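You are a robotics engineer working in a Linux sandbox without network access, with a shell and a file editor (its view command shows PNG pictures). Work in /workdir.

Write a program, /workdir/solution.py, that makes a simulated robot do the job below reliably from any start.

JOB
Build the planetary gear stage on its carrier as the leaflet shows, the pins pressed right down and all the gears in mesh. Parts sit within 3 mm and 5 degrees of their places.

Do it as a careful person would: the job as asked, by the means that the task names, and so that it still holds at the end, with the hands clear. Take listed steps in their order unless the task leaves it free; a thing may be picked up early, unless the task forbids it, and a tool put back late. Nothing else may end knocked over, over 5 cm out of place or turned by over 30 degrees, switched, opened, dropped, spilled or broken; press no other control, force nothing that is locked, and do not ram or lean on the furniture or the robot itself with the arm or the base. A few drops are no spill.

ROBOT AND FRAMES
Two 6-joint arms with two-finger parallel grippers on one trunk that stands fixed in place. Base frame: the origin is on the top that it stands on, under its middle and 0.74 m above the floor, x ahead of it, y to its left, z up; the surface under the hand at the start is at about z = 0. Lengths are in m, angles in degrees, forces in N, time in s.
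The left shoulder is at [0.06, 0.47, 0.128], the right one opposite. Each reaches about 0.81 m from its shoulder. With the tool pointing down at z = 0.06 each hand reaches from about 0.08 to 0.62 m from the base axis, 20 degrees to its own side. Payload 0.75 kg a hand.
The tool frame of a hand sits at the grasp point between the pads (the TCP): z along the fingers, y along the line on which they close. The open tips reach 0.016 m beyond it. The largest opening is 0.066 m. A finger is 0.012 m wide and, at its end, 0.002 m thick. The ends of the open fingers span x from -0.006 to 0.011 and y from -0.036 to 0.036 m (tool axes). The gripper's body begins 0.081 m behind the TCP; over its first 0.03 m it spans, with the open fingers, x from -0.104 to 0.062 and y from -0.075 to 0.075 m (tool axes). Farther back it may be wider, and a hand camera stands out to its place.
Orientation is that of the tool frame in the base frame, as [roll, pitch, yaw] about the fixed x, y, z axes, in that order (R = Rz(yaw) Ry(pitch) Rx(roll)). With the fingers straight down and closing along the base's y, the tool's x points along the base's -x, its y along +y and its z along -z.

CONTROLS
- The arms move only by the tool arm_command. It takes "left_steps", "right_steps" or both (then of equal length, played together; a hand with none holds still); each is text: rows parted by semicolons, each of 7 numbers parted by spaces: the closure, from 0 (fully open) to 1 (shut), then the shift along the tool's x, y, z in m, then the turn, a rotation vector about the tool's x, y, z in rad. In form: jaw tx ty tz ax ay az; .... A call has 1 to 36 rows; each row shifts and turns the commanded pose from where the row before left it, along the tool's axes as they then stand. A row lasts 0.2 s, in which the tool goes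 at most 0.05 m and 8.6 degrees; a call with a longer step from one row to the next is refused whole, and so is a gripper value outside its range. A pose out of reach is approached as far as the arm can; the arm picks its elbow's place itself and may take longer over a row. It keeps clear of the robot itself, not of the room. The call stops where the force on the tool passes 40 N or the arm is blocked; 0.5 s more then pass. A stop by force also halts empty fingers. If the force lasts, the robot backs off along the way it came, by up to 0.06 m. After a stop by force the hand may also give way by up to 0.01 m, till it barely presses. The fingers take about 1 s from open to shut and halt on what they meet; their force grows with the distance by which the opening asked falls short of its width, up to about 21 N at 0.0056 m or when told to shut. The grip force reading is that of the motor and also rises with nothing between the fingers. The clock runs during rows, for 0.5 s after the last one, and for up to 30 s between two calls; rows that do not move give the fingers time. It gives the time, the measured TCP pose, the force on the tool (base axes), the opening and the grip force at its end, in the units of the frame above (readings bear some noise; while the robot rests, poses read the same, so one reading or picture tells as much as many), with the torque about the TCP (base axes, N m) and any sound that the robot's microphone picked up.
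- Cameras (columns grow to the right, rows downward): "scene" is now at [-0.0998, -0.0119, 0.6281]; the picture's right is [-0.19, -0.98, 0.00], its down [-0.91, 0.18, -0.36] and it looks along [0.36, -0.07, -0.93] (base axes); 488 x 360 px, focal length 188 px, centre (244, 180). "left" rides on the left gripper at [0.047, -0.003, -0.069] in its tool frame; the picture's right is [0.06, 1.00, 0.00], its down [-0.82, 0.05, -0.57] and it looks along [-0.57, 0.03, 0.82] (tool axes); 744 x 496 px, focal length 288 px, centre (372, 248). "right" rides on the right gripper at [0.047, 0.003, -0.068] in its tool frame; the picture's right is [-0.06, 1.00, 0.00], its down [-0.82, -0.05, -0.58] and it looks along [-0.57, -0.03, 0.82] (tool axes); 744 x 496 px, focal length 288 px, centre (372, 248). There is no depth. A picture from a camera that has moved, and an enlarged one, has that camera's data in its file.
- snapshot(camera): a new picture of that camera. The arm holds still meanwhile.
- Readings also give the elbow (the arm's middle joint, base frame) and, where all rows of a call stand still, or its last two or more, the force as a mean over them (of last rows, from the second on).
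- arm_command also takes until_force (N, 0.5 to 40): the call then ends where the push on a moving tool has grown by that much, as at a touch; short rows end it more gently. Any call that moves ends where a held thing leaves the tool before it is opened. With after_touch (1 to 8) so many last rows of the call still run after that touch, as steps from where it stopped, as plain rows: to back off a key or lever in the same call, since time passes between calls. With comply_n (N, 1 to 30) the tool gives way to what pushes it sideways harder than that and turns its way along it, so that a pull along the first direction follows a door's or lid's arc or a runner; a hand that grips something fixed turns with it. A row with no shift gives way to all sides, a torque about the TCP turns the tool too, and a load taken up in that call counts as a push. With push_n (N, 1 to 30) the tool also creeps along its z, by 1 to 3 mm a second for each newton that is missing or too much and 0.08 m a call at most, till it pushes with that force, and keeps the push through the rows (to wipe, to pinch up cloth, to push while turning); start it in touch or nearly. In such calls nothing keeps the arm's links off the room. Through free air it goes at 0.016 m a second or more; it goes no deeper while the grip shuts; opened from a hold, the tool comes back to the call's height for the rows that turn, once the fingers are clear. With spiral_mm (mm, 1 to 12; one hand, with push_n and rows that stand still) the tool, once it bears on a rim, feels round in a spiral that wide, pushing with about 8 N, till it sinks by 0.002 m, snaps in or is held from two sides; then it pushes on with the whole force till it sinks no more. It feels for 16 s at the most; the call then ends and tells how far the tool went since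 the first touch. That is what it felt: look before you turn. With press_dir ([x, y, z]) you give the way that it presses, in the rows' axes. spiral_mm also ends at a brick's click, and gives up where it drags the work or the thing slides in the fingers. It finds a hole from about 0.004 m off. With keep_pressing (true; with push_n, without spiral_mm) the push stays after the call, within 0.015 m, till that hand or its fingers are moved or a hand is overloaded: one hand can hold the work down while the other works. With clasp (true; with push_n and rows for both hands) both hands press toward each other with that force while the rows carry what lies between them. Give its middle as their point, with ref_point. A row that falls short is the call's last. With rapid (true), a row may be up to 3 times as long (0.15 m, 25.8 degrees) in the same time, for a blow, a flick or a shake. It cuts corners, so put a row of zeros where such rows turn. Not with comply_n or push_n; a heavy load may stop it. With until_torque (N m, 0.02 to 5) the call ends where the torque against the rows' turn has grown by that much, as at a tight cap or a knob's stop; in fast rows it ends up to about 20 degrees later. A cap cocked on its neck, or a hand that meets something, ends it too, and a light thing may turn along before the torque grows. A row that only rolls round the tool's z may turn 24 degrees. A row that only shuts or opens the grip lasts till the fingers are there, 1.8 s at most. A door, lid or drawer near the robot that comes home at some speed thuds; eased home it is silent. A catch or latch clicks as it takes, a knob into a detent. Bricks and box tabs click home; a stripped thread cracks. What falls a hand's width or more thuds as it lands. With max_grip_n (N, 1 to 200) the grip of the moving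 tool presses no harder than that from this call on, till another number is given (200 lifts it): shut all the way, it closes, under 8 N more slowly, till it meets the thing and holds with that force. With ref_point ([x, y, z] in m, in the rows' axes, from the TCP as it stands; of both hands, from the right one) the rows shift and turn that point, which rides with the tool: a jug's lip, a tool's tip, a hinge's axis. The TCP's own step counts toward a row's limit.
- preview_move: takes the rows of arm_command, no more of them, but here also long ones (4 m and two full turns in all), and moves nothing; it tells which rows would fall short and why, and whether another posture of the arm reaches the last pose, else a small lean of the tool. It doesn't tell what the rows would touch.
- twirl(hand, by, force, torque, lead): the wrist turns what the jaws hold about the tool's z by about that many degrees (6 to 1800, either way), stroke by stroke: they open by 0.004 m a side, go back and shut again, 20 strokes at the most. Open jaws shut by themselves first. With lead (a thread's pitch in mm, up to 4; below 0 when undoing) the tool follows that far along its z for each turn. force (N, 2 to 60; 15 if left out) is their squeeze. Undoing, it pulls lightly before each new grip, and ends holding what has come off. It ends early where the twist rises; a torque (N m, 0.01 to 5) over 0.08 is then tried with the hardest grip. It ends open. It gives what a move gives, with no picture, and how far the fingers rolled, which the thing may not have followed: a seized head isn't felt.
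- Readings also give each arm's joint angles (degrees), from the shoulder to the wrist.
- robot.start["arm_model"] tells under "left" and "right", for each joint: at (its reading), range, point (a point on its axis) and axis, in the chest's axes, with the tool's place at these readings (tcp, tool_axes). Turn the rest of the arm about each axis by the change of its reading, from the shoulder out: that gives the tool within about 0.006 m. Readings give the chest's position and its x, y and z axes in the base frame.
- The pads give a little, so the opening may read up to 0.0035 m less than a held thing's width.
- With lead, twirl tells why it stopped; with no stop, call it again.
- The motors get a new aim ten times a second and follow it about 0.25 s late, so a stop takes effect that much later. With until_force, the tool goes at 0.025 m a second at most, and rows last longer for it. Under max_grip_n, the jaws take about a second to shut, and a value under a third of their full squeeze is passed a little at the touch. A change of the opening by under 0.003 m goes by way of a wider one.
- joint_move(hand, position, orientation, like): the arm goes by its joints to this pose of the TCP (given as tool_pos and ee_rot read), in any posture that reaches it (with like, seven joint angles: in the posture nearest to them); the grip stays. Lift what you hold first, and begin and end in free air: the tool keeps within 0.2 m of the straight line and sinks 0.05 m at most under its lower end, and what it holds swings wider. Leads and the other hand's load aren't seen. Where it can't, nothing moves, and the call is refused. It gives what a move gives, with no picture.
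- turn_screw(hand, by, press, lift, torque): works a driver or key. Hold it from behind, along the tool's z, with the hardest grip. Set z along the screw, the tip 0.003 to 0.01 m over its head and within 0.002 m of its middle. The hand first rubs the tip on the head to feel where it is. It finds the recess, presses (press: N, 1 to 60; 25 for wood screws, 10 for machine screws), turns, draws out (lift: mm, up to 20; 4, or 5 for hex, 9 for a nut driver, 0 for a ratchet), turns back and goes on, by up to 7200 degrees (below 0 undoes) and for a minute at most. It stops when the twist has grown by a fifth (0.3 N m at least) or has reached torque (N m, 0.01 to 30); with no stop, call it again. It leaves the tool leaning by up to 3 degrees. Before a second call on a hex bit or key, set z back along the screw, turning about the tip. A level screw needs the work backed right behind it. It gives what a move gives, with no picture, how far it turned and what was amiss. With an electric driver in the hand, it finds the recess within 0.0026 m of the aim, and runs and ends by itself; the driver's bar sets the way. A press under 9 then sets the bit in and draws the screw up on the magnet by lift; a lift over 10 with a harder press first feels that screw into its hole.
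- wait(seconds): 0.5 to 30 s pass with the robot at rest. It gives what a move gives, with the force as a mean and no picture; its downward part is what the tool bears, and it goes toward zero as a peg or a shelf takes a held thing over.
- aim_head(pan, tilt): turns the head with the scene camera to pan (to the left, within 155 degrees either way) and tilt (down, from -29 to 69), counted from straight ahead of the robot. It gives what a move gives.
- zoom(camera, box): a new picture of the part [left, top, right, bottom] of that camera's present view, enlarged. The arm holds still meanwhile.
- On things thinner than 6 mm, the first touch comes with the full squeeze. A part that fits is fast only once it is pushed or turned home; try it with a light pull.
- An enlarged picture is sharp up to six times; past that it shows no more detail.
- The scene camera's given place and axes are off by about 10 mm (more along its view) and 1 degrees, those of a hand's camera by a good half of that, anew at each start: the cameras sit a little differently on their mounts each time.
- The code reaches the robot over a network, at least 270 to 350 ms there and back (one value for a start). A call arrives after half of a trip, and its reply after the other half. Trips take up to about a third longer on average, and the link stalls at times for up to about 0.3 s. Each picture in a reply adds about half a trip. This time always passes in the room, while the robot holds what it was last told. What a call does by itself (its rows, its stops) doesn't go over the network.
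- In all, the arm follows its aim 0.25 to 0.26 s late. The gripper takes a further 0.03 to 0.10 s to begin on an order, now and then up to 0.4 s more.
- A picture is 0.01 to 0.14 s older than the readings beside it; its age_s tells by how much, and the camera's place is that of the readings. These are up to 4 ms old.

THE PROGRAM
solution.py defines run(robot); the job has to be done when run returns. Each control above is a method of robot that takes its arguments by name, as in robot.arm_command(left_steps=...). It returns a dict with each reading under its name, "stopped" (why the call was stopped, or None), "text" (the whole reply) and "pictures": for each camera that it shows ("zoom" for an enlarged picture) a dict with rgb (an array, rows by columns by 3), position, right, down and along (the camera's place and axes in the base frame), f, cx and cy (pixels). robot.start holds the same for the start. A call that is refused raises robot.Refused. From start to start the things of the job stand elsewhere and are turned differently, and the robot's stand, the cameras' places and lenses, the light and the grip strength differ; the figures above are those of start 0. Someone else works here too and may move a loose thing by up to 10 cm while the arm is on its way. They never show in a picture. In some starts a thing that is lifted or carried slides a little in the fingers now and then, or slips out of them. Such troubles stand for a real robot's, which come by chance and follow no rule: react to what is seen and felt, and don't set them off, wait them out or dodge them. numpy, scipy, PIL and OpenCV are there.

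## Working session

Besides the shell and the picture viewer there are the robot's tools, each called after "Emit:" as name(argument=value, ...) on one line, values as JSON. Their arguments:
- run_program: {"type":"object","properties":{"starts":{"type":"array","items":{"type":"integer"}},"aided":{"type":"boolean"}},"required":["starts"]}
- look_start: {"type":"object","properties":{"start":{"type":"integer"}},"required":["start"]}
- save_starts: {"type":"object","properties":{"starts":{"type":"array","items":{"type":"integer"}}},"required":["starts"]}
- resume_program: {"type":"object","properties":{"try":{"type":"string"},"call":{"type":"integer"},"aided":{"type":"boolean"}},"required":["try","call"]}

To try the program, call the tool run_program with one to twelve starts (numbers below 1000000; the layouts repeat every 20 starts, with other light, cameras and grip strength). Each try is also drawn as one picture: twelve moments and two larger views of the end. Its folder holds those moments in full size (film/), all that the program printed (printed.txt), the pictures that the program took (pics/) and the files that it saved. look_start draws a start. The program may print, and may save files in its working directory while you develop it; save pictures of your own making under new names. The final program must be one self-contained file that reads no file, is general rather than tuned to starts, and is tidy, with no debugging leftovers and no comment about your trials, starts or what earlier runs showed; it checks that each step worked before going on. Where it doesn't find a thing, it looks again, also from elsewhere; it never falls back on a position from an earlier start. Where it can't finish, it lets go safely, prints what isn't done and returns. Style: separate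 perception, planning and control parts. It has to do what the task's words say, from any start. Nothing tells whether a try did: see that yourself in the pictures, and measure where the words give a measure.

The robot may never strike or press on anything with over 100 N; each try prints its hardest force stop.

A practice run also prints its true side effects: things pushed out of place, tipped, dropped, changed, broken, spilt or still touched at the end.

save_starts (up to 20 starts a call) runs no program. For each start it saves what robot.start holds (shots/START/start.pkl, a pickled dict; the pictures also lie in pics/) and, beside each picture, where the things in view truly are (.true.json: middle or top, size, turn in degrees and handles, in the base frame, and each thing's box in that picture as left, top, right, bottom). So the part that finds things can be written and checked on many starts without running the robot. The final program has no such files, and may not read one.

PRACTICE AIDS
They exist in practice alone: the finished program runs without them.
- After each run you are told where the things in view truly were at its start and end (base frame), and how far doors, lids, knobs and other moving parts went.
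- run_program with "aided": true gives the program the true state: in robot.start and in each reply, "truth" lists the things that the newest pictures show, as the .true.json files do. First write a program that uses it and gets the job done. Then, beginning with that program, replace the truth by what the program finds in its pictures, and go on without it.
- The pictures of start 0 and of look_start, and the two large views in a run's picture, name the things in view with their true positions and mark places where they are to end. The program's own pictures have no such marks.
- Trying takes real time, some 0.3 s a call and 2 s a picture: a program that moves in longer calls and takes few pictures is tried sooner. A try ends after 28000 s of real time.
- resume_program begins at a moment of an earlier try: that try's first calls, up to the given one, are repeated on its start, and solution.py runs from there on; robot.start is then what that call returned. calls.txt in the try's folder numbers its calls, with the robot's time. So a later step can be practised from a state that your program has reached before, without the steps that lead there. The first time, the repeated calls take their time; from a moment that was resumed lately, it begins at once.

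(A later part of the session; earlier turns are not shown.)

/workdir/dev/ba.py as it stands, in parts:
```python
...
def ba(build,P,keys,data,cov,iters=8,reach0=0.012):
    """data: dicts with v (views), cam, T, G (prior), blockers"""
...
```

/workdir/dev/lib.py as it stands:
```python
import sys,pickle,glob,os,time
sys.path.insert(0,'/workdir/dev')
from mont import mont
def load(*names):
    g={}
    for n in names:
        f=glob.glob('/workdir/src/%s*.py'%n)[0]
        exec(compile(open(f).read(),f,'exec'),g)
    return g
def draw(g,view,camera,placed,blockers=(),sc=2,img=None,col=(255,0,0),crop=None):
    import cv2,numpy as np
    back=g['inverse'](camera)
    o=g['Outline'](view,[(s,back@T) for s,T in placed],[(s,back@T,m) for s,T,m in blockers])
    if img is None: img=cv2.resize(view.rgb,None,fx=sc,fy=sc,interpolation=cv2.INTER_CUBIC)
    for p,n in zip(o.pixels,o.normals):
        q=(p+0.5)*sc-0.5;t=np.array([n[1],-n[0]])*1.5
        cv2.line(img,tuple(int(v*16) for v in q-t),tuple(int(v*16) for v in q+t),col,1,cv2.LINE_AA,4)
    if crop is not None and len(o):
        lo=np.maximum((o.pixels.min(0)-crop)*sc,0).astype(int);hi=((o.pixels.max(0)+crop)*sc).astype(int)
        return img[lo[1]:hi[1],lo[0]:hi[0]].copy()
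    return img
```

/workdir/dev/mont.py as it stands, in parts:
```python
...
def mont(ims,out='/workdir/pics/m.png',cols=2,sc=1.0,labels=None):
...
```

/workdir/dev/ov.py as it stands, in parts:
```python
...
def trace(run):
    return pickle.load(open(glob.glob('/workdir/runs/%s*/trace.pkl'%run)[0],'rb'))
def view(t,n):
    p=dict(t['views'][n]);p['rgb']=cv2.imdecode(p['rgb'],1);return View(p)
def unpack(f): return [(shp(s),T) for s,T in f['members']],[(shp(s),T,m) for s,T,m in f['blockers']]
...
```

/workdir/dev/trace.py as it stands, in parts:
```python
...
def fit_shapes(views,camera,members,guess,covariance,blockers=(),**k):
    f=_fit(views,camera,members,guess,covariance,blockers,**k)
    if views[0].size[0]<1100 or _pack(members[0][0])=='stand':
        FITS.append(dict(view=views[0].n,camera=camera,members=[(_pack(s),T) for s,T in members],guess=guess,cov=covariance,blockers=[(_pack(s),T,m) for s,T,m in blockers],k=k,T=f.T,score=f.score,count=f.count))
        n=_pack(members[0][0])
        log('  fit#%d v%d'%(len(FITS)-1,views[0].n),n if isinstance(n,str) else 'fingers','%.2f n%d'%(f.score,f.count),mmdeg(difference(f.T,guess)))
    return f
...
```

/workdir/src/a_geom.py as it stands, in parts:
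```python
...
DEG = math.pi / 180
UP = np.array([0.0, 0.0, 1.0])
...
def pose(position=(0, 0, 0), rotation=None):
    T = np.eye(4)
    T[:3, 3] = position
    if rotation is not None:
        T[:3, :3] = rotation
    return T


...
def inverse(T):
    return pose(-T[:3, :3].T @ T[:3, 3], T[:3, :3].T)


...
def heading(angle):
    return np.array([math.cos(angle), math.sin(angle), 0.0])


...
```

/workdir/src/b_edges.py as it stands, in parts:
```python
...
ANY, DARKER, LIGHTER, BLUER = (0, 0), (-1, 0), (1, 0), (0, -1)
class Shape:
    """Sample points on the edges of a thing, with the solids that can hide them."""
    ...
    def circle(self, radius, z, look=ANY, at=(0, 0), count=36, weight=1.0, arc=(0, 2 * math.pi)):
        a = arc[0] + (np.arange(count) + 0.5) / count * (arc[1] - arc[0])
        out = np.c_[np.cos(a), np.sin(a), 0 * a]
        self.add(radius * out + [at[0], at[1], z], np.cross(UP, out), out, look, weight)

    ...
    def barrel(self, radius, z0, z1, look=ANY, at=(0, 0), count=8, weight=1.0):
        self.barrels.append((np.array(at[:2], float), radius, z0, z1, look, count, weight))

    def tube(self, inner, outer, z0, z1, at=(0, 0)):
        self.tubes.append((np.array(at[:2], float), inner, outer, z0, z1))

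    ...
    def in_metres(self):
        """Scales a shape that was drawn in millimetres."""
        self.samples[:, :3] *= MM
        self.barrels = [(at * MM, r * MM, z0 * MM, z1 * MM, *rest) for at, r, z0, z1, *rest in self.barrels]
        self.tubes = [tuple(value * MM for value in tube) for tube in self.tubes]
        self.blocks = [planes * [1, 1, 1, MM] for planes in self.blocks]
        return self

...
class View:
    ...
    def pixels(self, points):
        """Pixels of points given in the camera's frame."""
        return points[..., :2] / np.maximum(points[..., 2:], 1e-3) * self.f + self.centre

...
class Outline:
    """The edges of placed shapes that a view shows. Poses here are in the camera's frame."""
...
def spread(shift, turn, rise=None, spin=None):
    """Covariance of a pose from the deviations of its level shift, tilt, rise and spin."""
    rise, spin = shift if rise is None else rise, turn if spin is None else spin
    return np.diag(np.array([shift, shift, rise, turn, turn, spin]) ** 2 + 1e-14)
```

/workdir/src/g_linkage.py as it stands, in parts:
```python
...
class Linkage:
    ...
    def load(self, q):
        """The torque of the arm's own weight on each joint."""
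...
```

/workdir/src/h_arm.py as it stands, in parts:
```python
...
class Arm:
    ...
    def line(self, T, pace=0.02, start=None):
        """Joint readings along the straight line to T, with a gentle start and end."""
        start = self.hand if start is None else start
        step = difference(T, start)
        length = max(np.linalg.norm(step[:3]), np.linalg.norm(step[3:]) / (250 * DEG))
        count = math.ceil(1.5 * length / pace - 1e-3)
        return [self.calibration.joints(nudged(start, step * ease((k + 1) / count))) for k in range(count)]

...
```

```bash
cd /workdir; ls runs/012_start1/ | head -30; awk '/CKPT 9 /,0' runs/012_start1/log.txt | grep -v "poise" | cut -c1-190 | head -120
```

```text
calls.txt
ckpt0.pkl
ckpt1.pkl
ckpt10.pkl
ckpt11.pkl
ckpt2.pkl
ckpt3.pkl
ckpt4.pkl
ckpt5.pkl
ckpt6.pkl
ckpt7.pkl
ckpt8.pkl
ckpt9.pkl
film
film.png
log.txt
pics
printed.txt
solution.py
trace.pkl
 426.8 c209 p59 CKPT 9 call 209
 431.8 c210 p59 travel -> ('right', array([-0.61, -1.29, -0.61,  0.3 ,  0.08, -0.31]), 'q', array([ 76.,  -9.,  81.,   0., 111.,  -4.]))
 438.3 c211 p59 pick ('left', 'ring', array([226.85, 100.22,   0.  ]), 'tilt 0')
 440.1 c212 p59 set_fingers -> 32.5 -> 32.9
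 445.6 c213 p59 travel -> ('left', array([-0.86, -1.9 ,  1.95, -0.29, -0.1 ,  0.1 ]), 'q', array([-59.,  14., 100.,  -1.,  62.,   1.]))
 445.6 c214 p60   fit#89 v56 ring 0.55 n145 [-1.17  2.89  0.73 -0.25  0.17 -0.  ]
 448.4 c216 p61   fit#90 v57 ring 0.54 n118 [-0.33 -0.55 -0.55  0.43  0.87  0.  ]
 452.0 c218 p61 set_fingers -> 0.0 -> 12.6
 454.1 c219 p61 pick -> [ 0.3   0.   -0.31  0.01 -0.38  0.1 ]
 458.8 c220 p61 travel -> ('left', array([-0.3 ,  1.3 , -1.08,  0.  , -0.11, -0.14]), 'q', array([-78.,  28.,  79.,  -1.,  70., -63.]))
 458.8 c221 p62   fit#91 v58 ring 0.55 n106 [-0.26 -0.59 -0.29 -0.94  0.18 -0.54]
 458.8 c221 p62   fit#92 v58 fixture 0.62 n508 [-0.6   2.49  0.16 -0.78  0.1   0.22]
 458.8 c221 p62 _sight_work -> ('part-home', array([ 0.25, -1.45, 22.98]), 'lean 1.8')
 465.9 c227 p63   fit#93 v59 ring 0.56 n107 [-0.02  0.    0.04  0.   -0.06 -0.04]
 465.9 c227 p63   fit#94 v59 fixture 0.60 n485 [ 0.27  0.08 -0.35 -0.19 -0.06 -0.09]
 465.9 c227 p63 _sight_work -> ('part-home', array([-0.53,  1.05, 14.73]), 'lean 0.3')
 468.0 c229 p64   fit#95 v60 ring 0.55 n108 [-0.09  0.2   0.78  0.43 -0.21 -0.23]
 468.0 c229 p64   fit#96 v60 fixture 0.60 n494 [-0.05 -0.13  0.28  0.06 -0.01  0.04]
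 468.0 c229 p64 _sight_work -> ('part-home', array([ 0.3 , -0.55, 16.9 ]), 'lean 0.6')
 472.1 c230 p64 lower -> (True, array([-0.21,  0.01,  0.21, -0.06, -0.14,  0.04]), array([ 1. , -4.6,  3.5]))
 474.8 c232 p64 set_fingers -> 18.5 -> 18.5
 478.2 c234 p64 set_fingers -> 42.5 -> 42.3
 478.2 c235 p65   fit#97 v61 fixture 0.60 n640 [ 0.38  0.08 -0.2  -0.05  0.02 -0.29]
 478.2 c235 p65   fit#98 v61 ring 0.57 n141 [-0.57  0.47 -0.09  1.03  0.61 -0.  ]
 478.2 c235 p65 TRUTH [149.7 -49.6  28. ] [('ring gear', [0.149, -0.049, 0.035], 0, [0.028, 0.042])]
 478.2 c235 p65 CKPT 10 call 235
 483.4 c236 p65 travel -> ('left', array([-0.43, -1.07,  1.88, -0.71, -0.33, -0.35]), 'q', array([-80.,  -9.,  81.,  -1., 104.,  -1.]))
 490.3 c237 p65 pick ('right', 'sun', array([ 215.01, -388.27,    6.  ]), 'tilt 0')
 492.1 c238 p65 set_fingers -> 32.0 -> 31.8
 497.3 c239 p65 travel -> ('right', array([-1.66,  0.72,  1.88,  0.25, -0.2 , -0.1 ]), 'q', array([ 26., -31., 138.,   0.,  76.,   1.]))
 497.3 c240 p66   fit#99 v62 rack 0.66 n255 [ 0.94  1.3   1.19 -0.   -0.04 -0.09]
 497.3 c240 p66   fit#100 v62 sun 0.56 n100 [ 0.01  0.02 -0.09  0.04  0.06 -0.  ]
 500.1 c242 p67   fit#101 v63 rack 0.68 n180 [-0.16  0.21  0.7   0.09 -0.02 -0.09]
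 500.1 c242 p67   fit#102 v63 sun 0.63 n100 [ 0.06 -0.06 -0.24 -0.11  0.05 -0.  ]
 504.9 c245 p67 set_fingers -> 0.0 -> 10.9
 507.0 c246 p67 pick -> [ 0.48  0.    0.58 -0.35  0.02  0.03]
 513.0 c247 p67 travel -> ('right', array([-2.51,  0.84,  0.74,  0.05,  0.18,  0.41]), 'q', array([77., 18., 90.,  0., 75., -1.]))
 513.0 c248 p68   fit#103 v64 sun 0.63 n86 [0.28 0.27 0.11 1.04 0.13 0.  ]
 513.0 c248 p68   fit#104 v64 fixture 0.55 n811 [-0.22  0.38  0.11 -0.07 -0.17 -0.01]
 513.0 c248 p68 _sight_work -> ('part-home', array([-2.32, -0.45, 26.38]), 'lean 0.7')
 520.3 c254 p69   fit#105 v65 sun 0.67 n86 [ 0.02 -0.02 -0.07 -0.1  -0.01 -0.  ]
 520.3 c254 p69   fit#106 v65 fixture 0.57 n809 [-0.1   0.16  0.04  0.01  0.03 -0.01]
 520.3 c254 p69 _sight_work -> ('part-home', array([ 0.13,  0.33, 18.99]), 'lean 0.6')
 522.7 c256 p70   fit#107 v66 sun 0.66 n86 [ 0.01  0.   -0.01 -0.02 -0.01 -0.  ]
 522.7 c256 p70   fit#108 v66 fixture 0.55 n808 [-0.04 -0.1  -0.    0.05 -0.02  0.03]
 522.7 c256 p70 _sight_work -> ('part-home', array([ 0.17,  0.64, 19.26]), 'lean 0.6')
 526.8 c257 p70 lower -> (True, array([ 2.88,  1.27,  9.51,  1.35, -0.51, -0.34]), array([-0.4, -6.4, 21.5]))
 531.9 c258 p70 wriggle -> (True, array([ 1.48,  1.35,  5.36,  0.8 , -0.18, -0.54]), array([-0.7, -6.5,  1.8]))
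 537.0 c259 p70 wriggle -> (True, array([ 1.47,  1.75,  4.9 ,  0.99, -0.22, -0.44]), array([-0.7, -2.8,  3.4]))
 538.6 c261 p71   fit#109 v67 sun 0.60 n88 [ 2.02  0.02 -5.62 -0.29 -0.7  -0.  ]
 538.6 c261 p71   fit#110 v67 fixture 0.51 n802 [ 0.63 -1.58 -0.16  0.74  0.39  0.05]
 538.6 c261 p71 _sight_work -> ('part-home', array([-1.16, -0.92, 25.92]), 'lean 0.2')
 546.1 c267 p72   fit#111 v68 sun 0.63 n88 [ 0.11  0.02 -0.31  0.01 -0.16 -0.  ]
 546.1 c267 p72   fit#112 v68 fixture 0.51 n781 [ 0.03 -0.11  0.1   0.31  0.11  0.07]
 546.1 c267 p72 _sight_work -> ('part-home', array([-0.35,  0.28, 18.3 ]), 'lean 0.6')
 553.7 c273 p73   fit#113 v69 sun 0.63 n88 [ 0.01  0.    0.01  0.04 -0.03  0.  ]
 553.7 c273 p73   fit#114 v69 fixture 0.51 n796 [ 0.01 -0.06 -0.25  0.08 -0.07 -0.04]
 553.7 c273 p73 _sight_work -> ('part-home', array([ 1.01,  1.66, 18.86]), 'lean 1.0')
 558.0 c274 p73 lower -> (True, array([-0.03,  0.7 ,  1.48,  0.25,  0.15, -0.06]), array([ 0.3,  0.3, 10.7]))
 560.7 c276 p73 set_fingers -> 18.0 -> 17.8
 565.2 c278 p73 set_fingers -> 42.0 -> 42.0
 565.2 c279 p74   fit#115 v70 fixture 0.47 n941 [ 0.57 -0.12  0.15 -0.11  0.35 -0.04]
 565.2 c279 p74   fit#116 v70 sun 0.73 n101 [-0.17  0.1   1.2  -0.97 -0.46 -0.  ]
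 565.2 c279 p74 TRUTH [149.7 -49.6  16. ] [('sun gear shaft', [0.15, -0.05, 0.046], 0, [0.016, 0.076])]
 565.2 c279 p74 CKPT 11 call 279
 570.0 c280 p74 travel -> ('right', array([ 0.18, -0.64,  1.02,  0.34,  0.08,  0.16]), 'q', array([ 73.,  -8.,  80.,   1., 112.,  -5.]))
 576.3 c281 p74 pick ('left', 'plate', array([210.01, 238.39,   0.  ]), 'tilt 0')
 578.4 c282 p74 set_fingers -> 46.0 -> 46.5
 583.5 c283 p74 travel -> ('left', array([-0.15, -2.21,  1.75, -0.43,  0.1 ,  0.2 ]), 'q', array([-59.,  -9., 128.,  -1.,  57.,  13.]))
 583.5 c284 p75   fit#117 v71 plate 0.61 n219 [-3.08  2.51  7.64 -0.13  0.1  -0.38]
 586.1 c286 p76   fit#118 v72 plate 0.55 n175 [-0.21 -0.68 -3.79 -0.74  0.27 -0.77]
 590.8 c289 p76 set_fingers -> 0.0 -> 26.9
 593.0 c290 p76 pick -> [-0.51  0.   -0.24 -0.23 -0.59  0.08]
 599.3 c291 p76 travel -> ('left', array([-0.99,  0.12,  0.84, -0.04,  0.14,  0.16]), 'q', array([-81.,  37.,  56.,  -1.,  84., -13.]))
 599.3 c292 p77   fit#119 v73 plate 0.49 n156 [ 0.9  -0.21 -1.46 -1.72 -0.21 -0.83]
 599.3 c292 p77   fit#120 v73 fixture 0.53 n263 [-0.08  0.15 -0.19 -0.12 -0.14 -0.09]
 599.3 c292 p77 _sight_work -> ('part-home', array([-1.2 ,  1.05, 48.02]), 'lean 1.6')
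 603.0 c295 p78   fit#121 v74 plate 0.52 n156 [ 0.06 -0.   -0.1  -0.28  0.44 -0.04]
 603.0 c295 p78   fit#122 v74 fixture 0.51 n278 [ 0.01 -0.1  -0.22  0.08 -0.04  0.05]
 603.0 c295 p78 _sight_work -> ('part-home', array([-0.13, -0.08, 39.37]), 'lean 0.8')
 607.9 c299 p79   fit#123 v75 plate 0.52 n157 [-0.01  0.    0.04 -0.11  0.18  0.06]
 607.9 c299 p79   fit#124 v75 fixture 0.50 n288 [ 0.14 -0.23  0.16 -0.01  0.06 -0.02]
 607.9 c299 p79 _sight_work -> ('part-home', array([ 0.27, -0.61, 39.2 ]), 'lean 0.7')
 613.6 c300 p79 lower -> (True, array([-1.22,  1.56,  4.09,  0.06,  0.1 , -0.58]), array([-1.4,  4.3, 14.9]))
 618.7 c301 p79 wriggle -> (True, array([-1.09,  1.25,  3.92,  0.17, -0.16, -1.06]), array([ 0.1, -2.8, 11. ]))
 623.8 c302 p79 wriggle -> (True, array([-0.91,  1.06,  3.81,  0.19,  0.06, -0.97]), array([ 0. , -3.1, 11.1]))
 626.2 c304 p80   fit#125 v76 plate 0.51 n156 [ 0.53  0.08 -1.84 -1.78  0.11 -1.11]
 626.2 c304 p80   fit#126 v76 fixture 0.53 n262 [-0.12  0.12  0.09 -0.01 -0.08  0.01]
 626.2 c304 p80 _sight_work -> ('part-home', array([ 1.7 ,  2.17, 38.16]), 'lean 2.0')
 632.5 c309 p81   fit#127 v77 plate 0.52 n156 [ 0.1  -0.02 -0.09 -0.03  0.3   0.1 ]
 632.5 c309 p81   fit#128 v77 fixture 0.52 n270 [-0.84 -0.28 -0.07  0.19 -0.2   0.1 ]
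 632.5 c309 p81 _sight_work -> ('part-home', array([ 1.21,  0.48, 38.73]), 'lean 0.7')
 636.2 c312 p82   fit#129 v78 plate 0.53 n156 [ 0.02 -0.    0.01  0.09  0.43  0.07]
 636.2 c312 p82   fit#130 v78 fixture 0.52 n272 [ 0.29 -0.15 -0.02  0.03 -0.05  0.01]
 636.2 c312 p82 _sight_work -> ('part-home', array([ 0.43,  0.17, 39.17]), 'lean 0.7')
 638.6 c314 p83   fit#131 v79 plate 0.53 n156 [-0.   -0.01  0.02  0.1   0.05  0.01]
 638.6 c314 p83   fit#132 v79 fixture 0.51 n279 [-0.11  0.07 -0.06 -0.07 -0.01  0.02]
 638.6 c314 p83 _sight_work -> ('part-home', array([ 0.48, -0.24, 39.17]), 'lean 0.7')
 644.1 c315 p83 lower -> (True, array([-0.76,  1.32,  4.35,  0.04, -0.24, -0.93]), array([ 0. , -0.4, 18.9]))
 649.2 c316 p83 wriggle -> (True, array([-0.39,  1.13,  4.45,  0.12,  0.11, -0.75]), array([ 0.3,  1.3, 10.9]))
 654.3 c317 p83 wriggle -> (True, array([-0.27,  0.93,  4.26,  0.15,  0.02, -0.74]), array([-0.4,  1.6, 10.1]))
 656.7 c319 p84   fit#133 v80 plate 0.52 n156 [ 0.69  0.02 -1.39 -0.38 -0.06 -0.64]
 656.7 c319 p84   fit#134 v80 fixture 0.53 n249 [ 0.25  0.07  0.11  0.01  0.11 -0.06]
 656.7 c319 p84 _sight_work -> ('part-home', array([-0.05,  1.22, 40.27]), 'lean 0.5')
 662.9 c324 p85   fit#135 v81 plate 0.52 n156 [ 0.02 -0.03 -0.03  0.07  0.53  0.08]
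 662.9 c324 p85   fit#136 v81 fixture 0.53 n256 [-0.04 -0.31  0.15  0.02 -0.05  0.03]
 662.9 c324 p85 _sight_work -> ('part-home', array([-0.04,  0.34, 39.37]), 'lean 0.4')
 667.7 c328 p86   fit#137 v82 plate 0.50 n156 [ 0.02  0.01  0.05 -0.12  0.42 -0.04]
 667.7 c328 p86   fit#138 v82 fixture 0.50 n286 [ 0.25  0.16 -0.11 -0.19  0.16 -0.09]
 667.7 c328 p86 _sight_work -> ('part-home', array([-0.09, -0.75, 39.25]), 'lean 0.4')
 673.0 c329 p86 STOPPED stopped in row 18 (left hand): the force on the tool passed its limit at 44 N (the readings are from after the stop); the commanded pose is now the measured one
 673.0 c329 p86 lower -> (False, array([ 3.77, -7.33, 37.78, -4.15, -0.27,  0.39]), array([ 0.3, -1.7,  2.2]))
 678.1 c330 p86 wriggle -> (True, array([ 4.  , -8.85, 37.01, -4.57, -0.82, -0.08]), array([ 3. , -7.6, 23.3]))
 683.1 c331 p86 wriggle -> (True, array([ 4.4 , -9.04, 37.01, -4.57, -0.85,  0.22]), array([ 1.8, -7.4, 21.8]))
 685.2 c333 p87   fit#139 v83 plate 0.35 n158 [ 1.01 -0.1  -1.07 -0.49  6.91  0.28]
 685.2 c333 p87 _sight_work TROUBLE the plate isn't seen in the hand
 685.2 c333 p87 Traceback (most recent call last):
  File "solution.py", line 1528, in run
    w=job.install(kind,home)
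  File "solution.py", line 1427, in install
```

```bash
cd /workdir/dev; cat > q1.py <<'E'
from ov import *
np.set_printoptions(precision=2,suppress=True,linewidth=220)
t=trace('012_start1')
for c in (290,292,299,300,302,304,314,315,317,328,329):
    n,k,r=t['calls'][c-1]
    T=r.get('truth')
    print(c,n,[ (x['name'][:7],x['centre'],x.get('tilt'),x['yaw'],x.get('foot_top_z')) for x in (T or []) if ('plate' in x['name'] or 'pin' in x['name'] or 'sun' in x['name']) ] if T else None)
E
python3 q1.py; python3 ov.py 012_start1 v79,v71 1.25 2
```

```text
290 arm_command [('sun gea', [0.15, -0.05, 0.046], 0, -45.0, [0.016, 0.076]), ('carrier', [0.218, 0.237, 0.035], 0, -95.0, [0.025, 0.046]), ('planet ', [0.183, -0.05, 0.034], 2, -75.0, [0.014, 0.054]), ('planet ', [0.133, -0.021, 0.034], 2, -60.0, [0.014, 0.054]), ('planet ', [0.134, -0.079, 0.034], 1, -53.0, [0.014, 0.054])]
292 zoom [('sun gea', [0.15, -0.05, 0.046], 0, -45.0, [0.016, 0.076]), ('carrier', [0.158, -0.051, 0.095], 0, -89.0, [0.085, 0.105]), ('planet ', [0.133, -0.021, 0.034], 2, -60.0, [0.014, 0.054])]
299 zoom [('sun gea', [0.15, -0.05, 0.046], 0, -45.0, [0.016, 0.076]), ('carrier', [0.159, -0.053, 0.086], 2, -90.0, [0.074, 0.098]), ('planet ', [0.133, -0.021, 0.034], 2, -60.0, [0.014, 0.054])]
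300 arm_command [('sun gea', [0.15, -0.05, 0.046], 0, -44.0, [0.016, 0.076]), ('carrier', [0.158, -0.05, 0.053], 0, -89.0, [0.043, 0.063]), ('planet ', [0.133, -0.021, 0.034], 1, -60.0, [0.014, 0.054])]
302 arm_command [('sun gea', [0.15, -0.05, 0.046], 0, -44.0, [0.016, 0.076]), ('carrier', [0.158, -0.051, 0.053], 0, -90.0, [0.043, 0.063]), ('planet ', [0.133, -0.021, 0.034], 1, -60.0, [0.014, 0.054])]
304 zoom [('sun gea', [0.15, -0.05, 0.046], 0, -44.0, [0.016, 0.076]), ('carrier', [0.16, -0.05, 0.085], 0, -89.0, [0.075, 0.095]), ('planet ', [0.133, -0.021, 0.034], 1, -60.0, [0.014, 0.054])]
314 zoom [('sun gea', [0.15, -0.05, 0.046], 0, -45.0, [0.016, 0.076]), ('carrier', [0.159, -0.053, 0.086], 2, -90.0, [0.074, 0.098]), ('planet ', [0.133, -0.021, 0.034], 1, -60.0, [0.014, 0.054])]
315 arm_command [('sun gea', [0.15, -0.05, 0.046], 1, -44.0, [0.016, 0.076]), ('carrier', [0.158, -0.051, 0.053], 0, -89.0, [0.043, 0.063]), ('planet ', [0.133, -0.022, 0.034], 1, -60.0, [0.014, 0.054])]
317 arm_command [('sun gea', [0.15, -0.05, 0.046], 1, -44.0, [0.016, 0.077]), ('carrier', [0.158, -0.051, 0.053], 0, -90.0, [0.042, 0.063]), ('planet ', [0.133, -0.022, 0.034], 2, -60.0, [0.014, 0.055])]
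328 zoom [('sun gea', [0.15, -0.05, 0.046], 0, -44.0, [0.016, 0.076]), ('carrier', [0.159, -0.054, 0.086], 2, -90.0, [0.074, 0.098]), ('planet ', [0.133, -0.022, 0.034], 2, -60.0, [0.014, 0.055])]
329 arm_command [('sun gea', [0.15, -0.05, 0.046], 0, -44.0, [0.016, 0.076]), ('carrier', [0.162, -0.061, 0.084], 9, -91.0, [0.066, 0.102]), ('planet ', [0.133, -0.022, 0.034], 2, -60.0, [0.014, 0.055])]
```

View /workdir/pics/m.png

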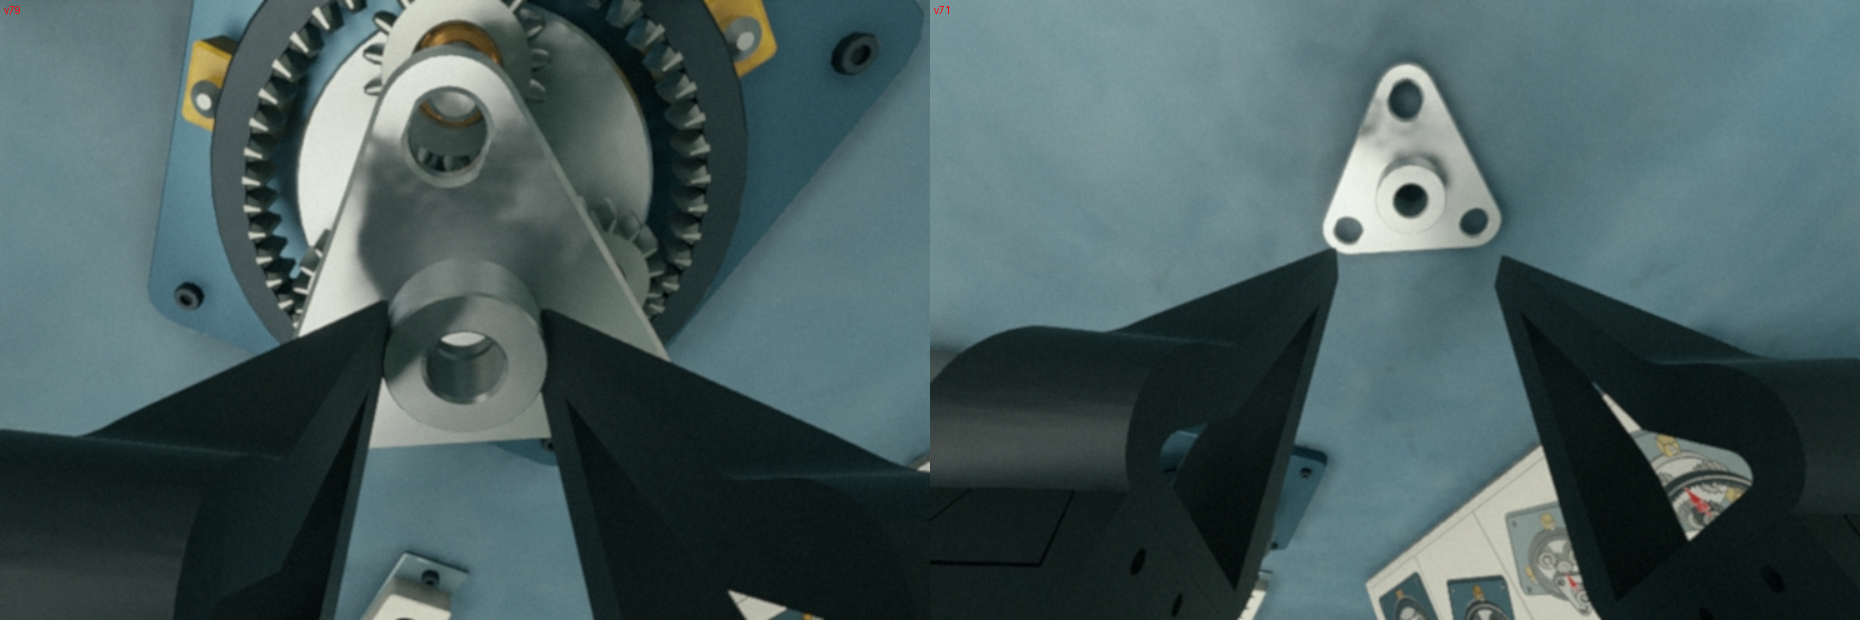

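```bash
cd /workdir/dev; cat ba.py partba.py; python3 - <<'E'
import json,glob
t=json.load(open(glob.glob('/workdir/shots/1/pics/*scene.true.json')[0]))
t=t if isinstance(t,list) else t.get('things',t)
for x in t: print({k:v for k,v in x.items() if k!='box'})
E
```

```text
from lib import *
g=load('a_','b_');globals().update(g)
np.set_printoptions(precision=2,suppress=True,linewidth=200)
def ba(build,P,keys,data,cov,iters=8,reach0=0.012):
    """data: dicts with v (views), cam, T, G (prior), blockers"""
    for it in range(iters):
        sh=build(P);pert=[build(dict(P,**{k:P[k]+0.01})) for k in keys]
        H=np.eye(len(keys))*0.3;b=np.zeros(len(keys));res=[]
        for d in data:
            cam=d['cam'];bl=d.get('blockers',[])
            f=refine(d['v'],cam,[(sh,pose())],d['T'],d['G'],cov,bl,[0.012,0.006,0.004]);d['T']=f.T;d['score']=f.score
            if f.score<0.25: continue
            T=inverse(cam)@f.T;eye=inverse(T)[:3,3]
            S=sh.seen_from(eye)[:,:3];dS=[(p.seen_from(eye)[:,:3]-S)/0.01 for p in pert]
            AA=np.linalg.inv(cov);Ag=AA@difference(d['G'],f.T);AB=np.zeros((6,len(keys)))
            for v in d['v']:
                o=Outline(v,[(sh,T)],[(s,inverse(cam)@B,m) for s,B,m in bl])
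                if not len(o):continue
                rr=(reach0 if it<iters//2 else 0.005)*v.f
                o.find_edges(max(rr,2.5))
                loc=carry(inverse(T),o.points);idx=np.linalg.norm(loc[:,None]-S[None],axis=2).argmin(1)
                gap,tr=o.misfit(o.points,max(1,rr/2.5));sl=o.slopes(o.points)@cam[:3,:3].T;tr=tr*o.weights
                A=np.c_[sl,np.cross(carry(cam,o.points)-f.T[:3,3],sl)];B=np.array([(sl*(p[idx]@f.T[:3,:3].T)).sum(1) for p in dS]).T
                AA=AA+(A.T*tr)@A;Ag=Ag+(A.T*tr)@gap;AB+=(A.T*tr)@B;H+=(B.T*tr)@B;b+=(B.T*tr)@gap
                res.append(np.sqrt((tr*gap**2).sum()/max(tr.sum(),1e-9)))
            Si=np.linalg.inv(AA);H-=AB.T@Si@AB;b-=AB.T@Si@Ag
        dx=np.linalg.solve(H,b)
        for k,x in zip(keys,dx):P[k]+=x*1.2
    print(np.mean(res).round(2),np.array([d['score'] for d in data]),{k:round(float(v),2) for k,v in P.items()})
    return P
def shots(tag):
    out=[]
    for st in(1,21,41):
        L=pickle.load(open(f'../runs/005_start{st}/log.pkl','rb'))
        for i,(t,r) in enumerate(L):
            if t==tag:
                v=[View(list(r['pictures'].values())[0])]
                if L[i+1][0]=='z': v.append(View(list(L[i+1][1]['pictures'].values())[0]))
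                out.append(dict(v=v,cam=v[0].reported,st=st,i=i))
    return out
def start(data,sh,G,cov,search=0.25,draws=8):
    for d in data:
        d['G']=G
        f=fit_shapes(d['v'][:1],d['cam'],[(sh,pose())],G,cov,search=search,reach=0.03,draws=draws);d['T']=f.T;d['score']=f.score
    print('start',np.array([d['score'] for d in data]))
def show(data,sh,out='m',sc=1.0,cols=3):
    ims=[]
    for d in data:
        v=d['v'][-1];im=draw(g,v,d['cam'],[(sh,d['T'])],sc=2 if v.f>500 else 4,crop=12)
        s=560/max(im.shape[:2]);ims.append(cv2.resize(im,None,fx=s,fy=s,interpolation=cv2.INTER_AREA))
    mont(ims,out=f'/workdir/pics/{out}.png',cols=cols,sc=sc)
mm=lambda p:{k:v*MM for k,v in p.items()}
from ba import *
cov=spread(0.02,3*DEG,0.012,10*DEG)
def planet(p):
    p=mm(p);s=Shape()
    s.circle(p['root'],p['h'],DARKER,count=54);s.circle(p['ch'],p['h'],LIGHTER);s.circle(p['bore'],p['z0'],ANY,count=24)
    s.tube(p['bore'],p['root'],0,p['h']-1*MM);return s
P=dict(root=15.5,h=14,ch=10.1,bore=9.2,z0=0.8)
D1=shots('planet');start(D1,planet(P),upright(0.155,-0.215),cov);ba(planet,P,['ch','bore','z0'],D1,cov);A=planet(P)
def bush(p):
    p=mm(p);s=Shape()
    s.circle(p['fl'],p['t'],BLUER);s.circle(p['od'],p['h'],ANY);s.circle(p['ch'],p['h'],LIGHTER,count=24);s.barrel(p['R'],3*MM,p['h']-1*MM,ANY,count=5)
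    s.tube(p['bore'],p['R'],0,p['h']-0.7*MM);return s
P=dict(fl=12,t=2,od=9,h=16.5,ch=6.9,bore=6.1,R=9)
D2=shots('bush')[1::2];start(D2,bush(P),upright(0.014,0.125),cov);ba(bush,P,['od','ch','R'],D2,cov);B=bush(P)
def plate(p):
    p=mm(p);s=Shape()
    for k in range(3):
        u=heading(k*120*DEG);w=heading((k+1)*120*DEG);n=heading((k*120+60)*DEG)
        s.circle(p['rc'],p['t'],DARKER,at=p['Rc']*u,count=10,arc=((k*120-60)*DEG,(k*120+60)*DEG))
        s.line(p['Rc']*u+p['rc']*n+UP*p['t'],p['Rc']*w+p['rc']*n+UP*p['t'],n,DARKER,count=20)
        s.circle(p['rh'],p['zh'],LIGHTER,at=p['R']*u,count=16)
    s.circle(p['hub'],p['h'],ANY);s.circle(p['ch'],p['h'],LIGHTER,count=24);s.tube(0,p['hub'],0,p['h']-0.5*MM)
    return s
P=dict(rc=10,Rc=33,t=6,rh=6.8,zh=6,R=33,hub=12,h=20,ch=6.2)
D3=shots('plate')
for d in D3:
    d['G']=upright(0.219,0.238,0,-95*DEG)
    fs=[fit_shapes(d['v'][:1],d['cam'],[(plate(P),pose())],upright(0.219,0.238,0,a*DEG),cov,search=0.25,reach=0.03,draws=4) for a in range(0,120,20)]
    f=max(fs,key=lambda f:f.score);d['T']=f.T;d['G']=upright(0.219,0.238,0,bearing(f.T[:3,0]));print(f.score,bearing(f.T[:3,0])/DEG)
ba(plate,P,['rc','Rc','t','rh','zh','hub','ch'],D3,cov,iters=14);C=plate(P)
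show(D1[1::2],A,'a');show(D2,B,'b');show(D3[1::2],C,'c')
mont(['/workdir/pics/%s.png'%c for c in 'abc'],cols=1)
{'name': 'flanged bronze bush', 'centre': [0.014, 0.125, 0.008], 'size': [0.024, 0.024, 0.016], 'yaw': -90.0, 'tilt': 0, 'foot_top_z': [0.0, 0.017]}
{'name': 'planet gear', 'centre': [0.013, -0.097, 0.007], 'size': [0.039, 0.039, 0.014], 'yaw': -74.0, 'tilt': 0, 'foot_top_z': [0.0, 0.014]}
{'name': 'flanged bronze bush', 'centre': [-0.035, 0.134, 0.008], 'size': [0.024, 0.024, 0.016], 'yaw': -53.0, 'tilt': 0, 'foot_top_z': [0.0, 0.017]}
{'name': 'planet gear', 'centre': [0.155, -0.215, 0.007], 'size': [0.039, 0.039, 0.014], 'yaw': -91.0, 'tilt': 0, 'foot_top_z': [0.0, 0.014]}
{'name': 'flanged bronze bush', 'centre': [0.02, 0.169, 0.008], 'size': [0.024, 0.024, 0.016], 'yaw': -110.0, 'tilt': 0, 'foot_top_z': [0.0, 0.017]}
{'name': 'planet gear', 'centre': [0.09, -0.25, 0.007], 'size': [0.039, 0.039, 0.014], 'yaw': -43.0, 'tilt': 0, 'foot_top_z': [0.0, 0.014]}
{'name': 'sun gear shaft', 'centre': [0.215, -0.389, 0.036], 'size': [0.033, 0.033, 0.06], 'yaw': -90.0, 'tilt': 0, 'foot_top_z': [0.006, 0.066]}
{'name': 'carrier plate', 'centre': [0.219, 0.238, 0.01], 'size': [0.082, 0.074, 0.02], 'yaw': -95.0, 'tilt': 0, 'foot_top_z': [0.0, 0.02]}
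{'name': 'ring gear', 'centre': [0.227, 0.1, 0.007], 'size': [0.124, 0.124, 0.014], 'yaw': -101.0, 'tilt': 0, 'foot_top_z': [0.0, 0.014]}
{'name': 'planet pin', 'centre': [0.215, -0.251, 0.024], 'size': [0.012, 0.012, 0.04], 'yaw': -90.0, 'tilt': 0, 'foot_top_z': [0.004, 0.044]}
{'name': 'planet pin', 'centre': [0.215, -0.293, 0.024], 'size': [0.012, 0.012, 0.04], 'yaw': -90.0, 'tilt': 0, 'foot_top_z': [0.004, 0.044]}
{'name': 'planet pin', 'centre': [0.215, -0.335, 0.024], 'size': [0.012, 0.012, 0.04], 'yaw': -90.0, 'tilt': 0, 'foot_top_z': [0.004, 0.044]}
{'name': 'steel parts dish', 'centre': [0.495, 0.43, 0.021], 'size': [0.15, 0.146, 0.042], 'yaw': -90.0, 'tilt': 0, 'foot_top_z': [0.0, 0.042]}
{'name': 'paint brush', 'centre': [0.515, -0.51, 0.008], 'size': [0.22, 0.051, 0.017], 'yaw': -76.0, 'tilt': 0, 'foot_top_z': [0.0, 0.017], 'handles': [[0.5, -0.447, 0.008]]}
```

```bash
cd /workdir/dev; python3 ov.py 012_start1 131,118 2 2 25
```

```text
(no output)
```

View /workdir/pics/m.png

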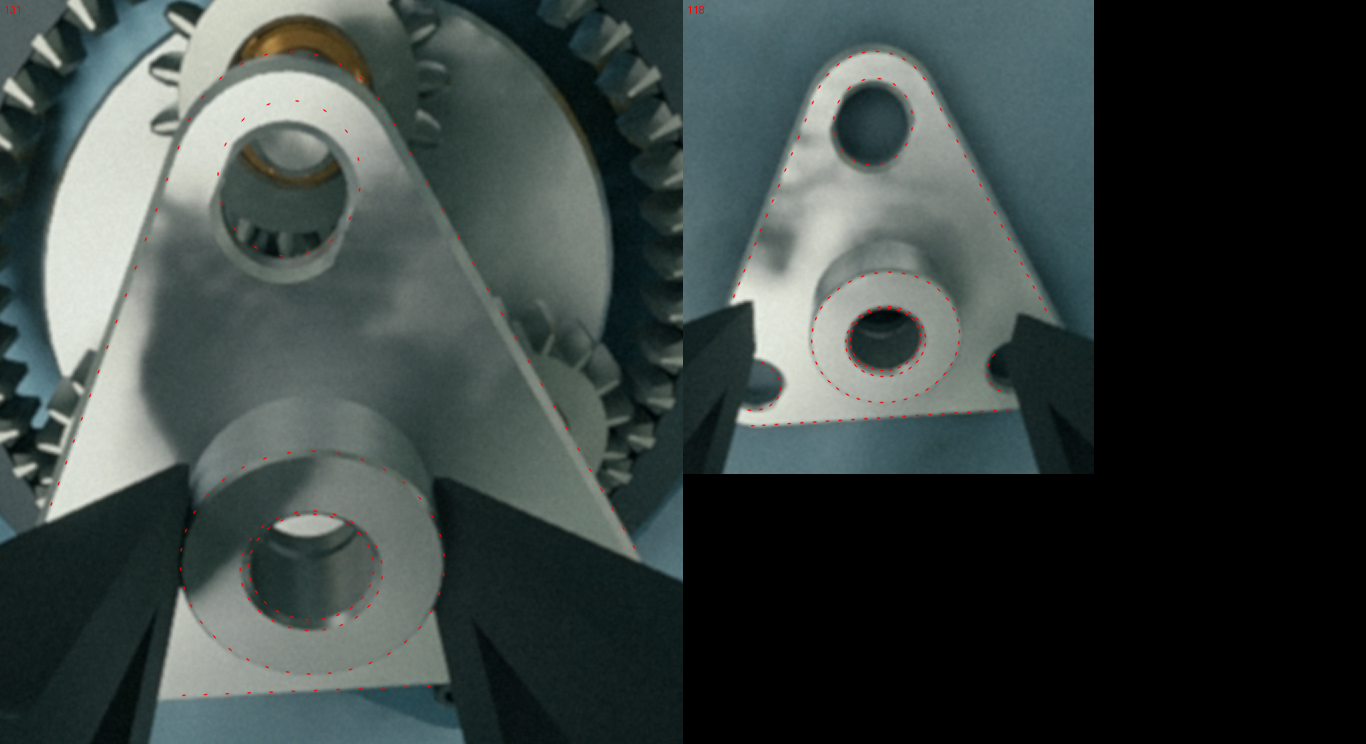

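```bash
cd /workdir/dev; cat > ba2.py <<'E'
from ov import *
import ba as B
np.set_printoptions(precision=2,suppress=True,linewidth=220)
RUNS=['011_start1','011_start2','012_start1','012_start3','012_start4']
TR={}
def tr(r):
    if r not in TR: TR[r]=trace(r+'/../'+r)
    return TR[r]
def data(name,runs=RUNS,held=None,every=1):
    out=[]
    for r in runs:
        t=tr(r)
        for i,f in enumerate(t['fits']):
            if f['members'][0][0]==name and len(f['members'])==1 and isinstance(name,str):
                ish=abs(f['camera'][0,3]-0.047)<0.012 and f['camera'][2,3]<0
                if held is not None and ish!=held: continue
                m,b=unpack(f);T=f['T']@m[0][1]
                out.append(dict(v=[view(t,f['view'])],cam=f['camera'],T=T,G=T,blockers=b,id=(r,i),held=ish))
    return out[::every]
def show(D,sh,out='m',cols=3,size=620,blk=True):
    ims=[]
    for d in D:
        v=d['v'][-1];im=draw(g,v,d['cam'],[(sh,d['T'])],d['blockers'] if blk else (),sc=3,crop=12)
        s=size/max(im.shape[:2]);ims.append(cv2.resize(im,None,fx=s,fy=s,interpolation=cv2.INTER_AREA))
    mont(ims,out=f'/workdir/pics/{out}.png',cols=cols)
E
cat > pb.py <<'E'
from ba2 import *
def plate(p):
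    s=Shape();rim=[]
    for k in range(3):
        here,beyond,out=(heading((k*120+turn)*DEG) for turn in(0,120,60))
        for r,z,look in((p['rho'],p['zr'],ANY),(p['rt'],p['t'],DARKER)):
            s.circle(r,z,look,at=33*here,count=10,arc=((k*120-60)*DEG,(k*120+60)*DEG))
            s.line(33*here+r*out+z*UP,33*beyond+r*out+z*UP,out,look,count=20)
        s.circle(p['rh'],p['t'],ANY,at=33*here,count=20)
        s.circle(p['rb'],p['zb'],ANY,at=33*here,count=20)
        s.tube(p['rb'],9,p['zb'],p['t']-1,at=33*here)
    s.circle(p['hub'],p['h'])
    s.circle(p['ch'],p['h'],LIGHTER,count=24)
    s.barrel(p['R'],p['t']+2,18,count=4)
    s.tube(6.2,p['R'],0,19)
    return s.in_metres()
P=dict(rho=12.3,zr=6.5,rt=11.3,t=7.5,rh=7.2,rb=6.3,zb=1,hub=13.7,h=20,ch=7,R=14)
D=data('plate');D=[d for d in D if not d['held']]+[d for d in D if d['held']][::3]
print([d['id'] for d in D])
cov=spread(0.005,3*DEG,0.006,5*DEG)
for d in D:
    f=fit_shapes(d['v'],d['cam'],[(plate(P),pose())],d['T'],cov,d['blockers'],search=0.03,reach=0.03,draws=8);d['T']=f.T
B.ba(plate,P,['zr','rt','t','rh','rb','zb','hub','ch','R'],D,cov,iters=16)
for d in D: print(d['id'],d['held'],(d['T']-d['G'])[:3,3]*1e3,d['T'][2,3]*1e3)
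show([D[1],D[4],D[-1]],plate(P))
E
python3 pb.py
```

```text
[('012_start1', 117), ('012_start1', 118), ('012_start4', 123), ('012_start4', 124), ('012_start4', 130), ('012_start1', 119), ('012_start1', 125), ('012_start1', 131), ('012_start1', 137), ('012_start4', 127)]
0.42 [0.66 0.62 0.66 0.67 0.66 0.49 0.49 0.52 0.5  0.52] {'rho': 12.3, 'zr': 5.31, 'rt': 11.44, 't': 6.41, 'rh': 6.65, 'rb': 6.43, 'zb': 2.31, 'hub': 13.87, 'h': 20.0, 'ch': 6.85, 'R': 13.66}
('012_start1', 117) False [ 0.8  -1.62 -6.37] 1.2690920231503953
('012_start1', 118) False [ 0.82 -1.22 -3.48] 0.3732626288125109
('012_start4', 123) False [ 1.18 -1.   -6.17] -1.719427366550876
('012_start4', 124) False [ 0.84 -1.05 -4.13] -1.3447350768968378
('012_start4', 130) False [ 0.34 -1.2  -5.63] 41.068284783066225
('012_start1', 119) True [-2.05  0.31  3.66] 28.956456302768515
('012_start1', 125) True [-2.18  0.33  3.72] 27.08748336251583
('012_start1', 131) True [-2.18  0.29  3.83] 27.13034768545585
('012_start1', 137) True [-2.13  0.26  3.63] 25.514363637798574
('012_start4', 127) True [-1.29  0.03  3.74] 31.042828045412186
```

View /workdir/pics/m.png

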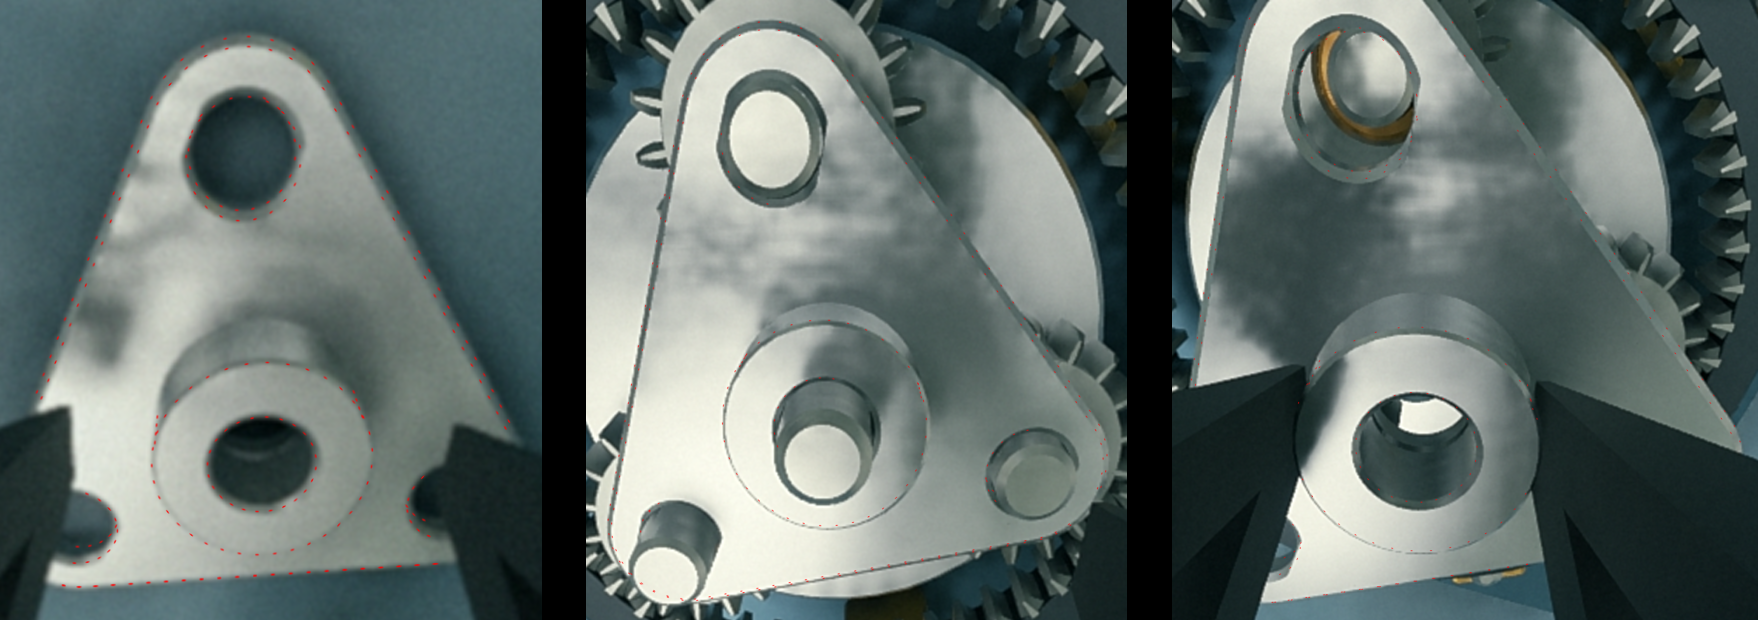

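```bash
cd /workdir/dev; cat >> ba2.py <<'E'
def overlay(v,cam,placed,blockers=(),size=900,box=None,margin=12,col=(255,0,0)):
    back=inverse(cam)
    o=Outline(v,[(s,back@T) for s,T in placed],[(s,back@T,m) for s,T,m in blockers])
    if box is None:
        lo=np.maximum(o.pixels.min(0)-margin,0).astype(int);hi=np.minimum(o.pixels.max(0)+margin,v.size).astype(int)
    else: lo,hi=np.array(box[:2]),np.array(box[2:])
    sc=size/max(hi-lo);img=cv2.resize(v.rgb[lo[1]:hi[1],lo[0]:hi[0]],None,fx=sc,fy=sc,interpolation=cv2.INTER_CUBIC)
    for p,n in zip(o.pixels,o.normals):
        q=(p-lo+0.5)*sc-0.5;t=np.array([n[1],-n[0]])*2
        cv2.line(img,tuple(int(x*16) for x in q-t),tuple(int(x*16) for x in q+t),col,1,cv2.LINE_AA,4)
    return img
def show(D,sh,out='m',cols=3,size=620):
    mont([overlay(d['v'][-1],d['cam'],[(sh,d['T'])],d['blockers'],size) for d in D],out=f'/workdir/pics/{out}.png',cols=cols)
def fitview(r,i,**k):
    t=tr(r);f=t['fits'][i];m,b=unpack(f)
    return overlay(view(t,f['view']),f['camera'],[(s,f['T']@T) for s,T in m],b,**k)
E
grep -n "fixture" ../runs/012_start4/log.txt | head -24 | cut -c1-120
python3 - <<'E'
from ba2 import *
mont([fitview('012_start4',3,size=950),fitview('012_start4',14,size=950)],cols=2)
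E
```

```text
6:  23.6 c12 p8   fit#2 v4 fixture 0.77 n384 [-1.26 -1.38  0.58  1.06  1.99 -1.25]
8:  28.1 c14 p9   fit#3 v5 fixture 0.76 n361 [ 1.39  0.74 -0.02  0.37  0.65 -0.06]
10:  32.7 c16 p10   fit#4 v6 fixture 0.76 n379 [ 0.6   0.51  0.26 -0.03 -0.01  0.13]
24:  51.0 c26 p13   fit#10 v9 fixture 0.65 n191 [-0.18  0.34  1.45 -0.15  0.02 -0.08]
28:  55.7 c30 p14   fit#12 v10 fixture 0.68 n164 [ 0.11  0.15 -0.01 -0.28  0.25  0.05]
35:  68.0 c37 p15   fit#13 v11 fixture 0.59 n225 [-0.35 -0.15  0.11  0.28 -0.14  0.1 ]
51:  88.0 c47 p18   fit#20 v14 fixture 0.63 n222 [-0.21 -0.02 -0.31  0.14 -0.08  0.07]
55:  90.3 c49 p19   fit#22 v15 fixture 0.61 n212 [ 0.42 -0.06  0.3   0.07  0.18  0.09]
60:  93.8 c52 p20   fit#24 v16 fixture 0.59 n215 [-0.14  0.1  -0.01 -0.09  0.02 -0.05]
67: 106.2 c59 p21   fit#25 v17 fixture 0.56 n236 [-0.34  0.03 -0.36 -0.12 -0.22 -0.07]
83: 126.4 c69 p24   fit#32 v20 fixture 0.66 n220 [ 0.03  1.08 -0.54 -0.18 -0.22  0.09]
87: 131.2 c73 p25   fit#34 v21 fixture 0.61 n207 [-0.   -0.1   0.05 -0.05  0.    0.01]
95: 154.0 c82 p26   fit#35 v22 fixture 0.56 n260 [-0.12 -0.16  0.1  -0.04 -0.03  0.01]
102: 173.0 c86 p27   fit#38 v23 fixture 0.71 n534 [ 7.46 -0.72  2.97  1.07 -3.88  0.43]
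104: 177.6 c88 p28   fit#39 v24 fixture 0.67 n501 [ 0.25 -0.51  0.74 -0.02 -0.06 -0.01]
106: 182.2 c90 p29   fit#40 v25 fixture 0.70 n515 [ 0.08 -0.75 -0.44 -0.15  0.36  0.09]
118: 207.1 c100 p32   fit#44 v28 fixture 0.53 n180 [-0.96 -0.26  1.55  0.3   0.29  0.1 ]
122: 209.4 c102 p33   fit#46 v29 fixture 0.56 n151 [0.46 0.06 0.21 0.08 0.14 0.02]
128: 221.2 c108 p34   fit#47 v30 fixture 0.59 n268 [-0.27 -0.03 -0.38 -0.33 -0.15 -0.37]
142: 243.6 c118 p37   fit#52 v33 fixture 0.51 n217 [-0.39 -0.63 -0.07  0.19 -0.34  0.12]
146: 248.6 c122 p38   fit#54 v34 fixture 0.48 n196 [ 0.25 -0.14  0.07 -0.05  0.09 -0.04]
152: 260.6 c128 p39   fit#55 v35 fixture 0.54 n313 [ 0.21 -0.51 -0.06  0.33  0.06  0.18]
166: 286.0 c138 p42   fit#60 v38 fixture 0.61 n296 [ 0.26  0.7   1.22 -0.34  0.41 -0.11]
170: 293.6 c144 p43   fit#62 v39 fixture 0.62 n287 [-0.03  0.01 -0.12 -0.04  0.03 -0.05]
```

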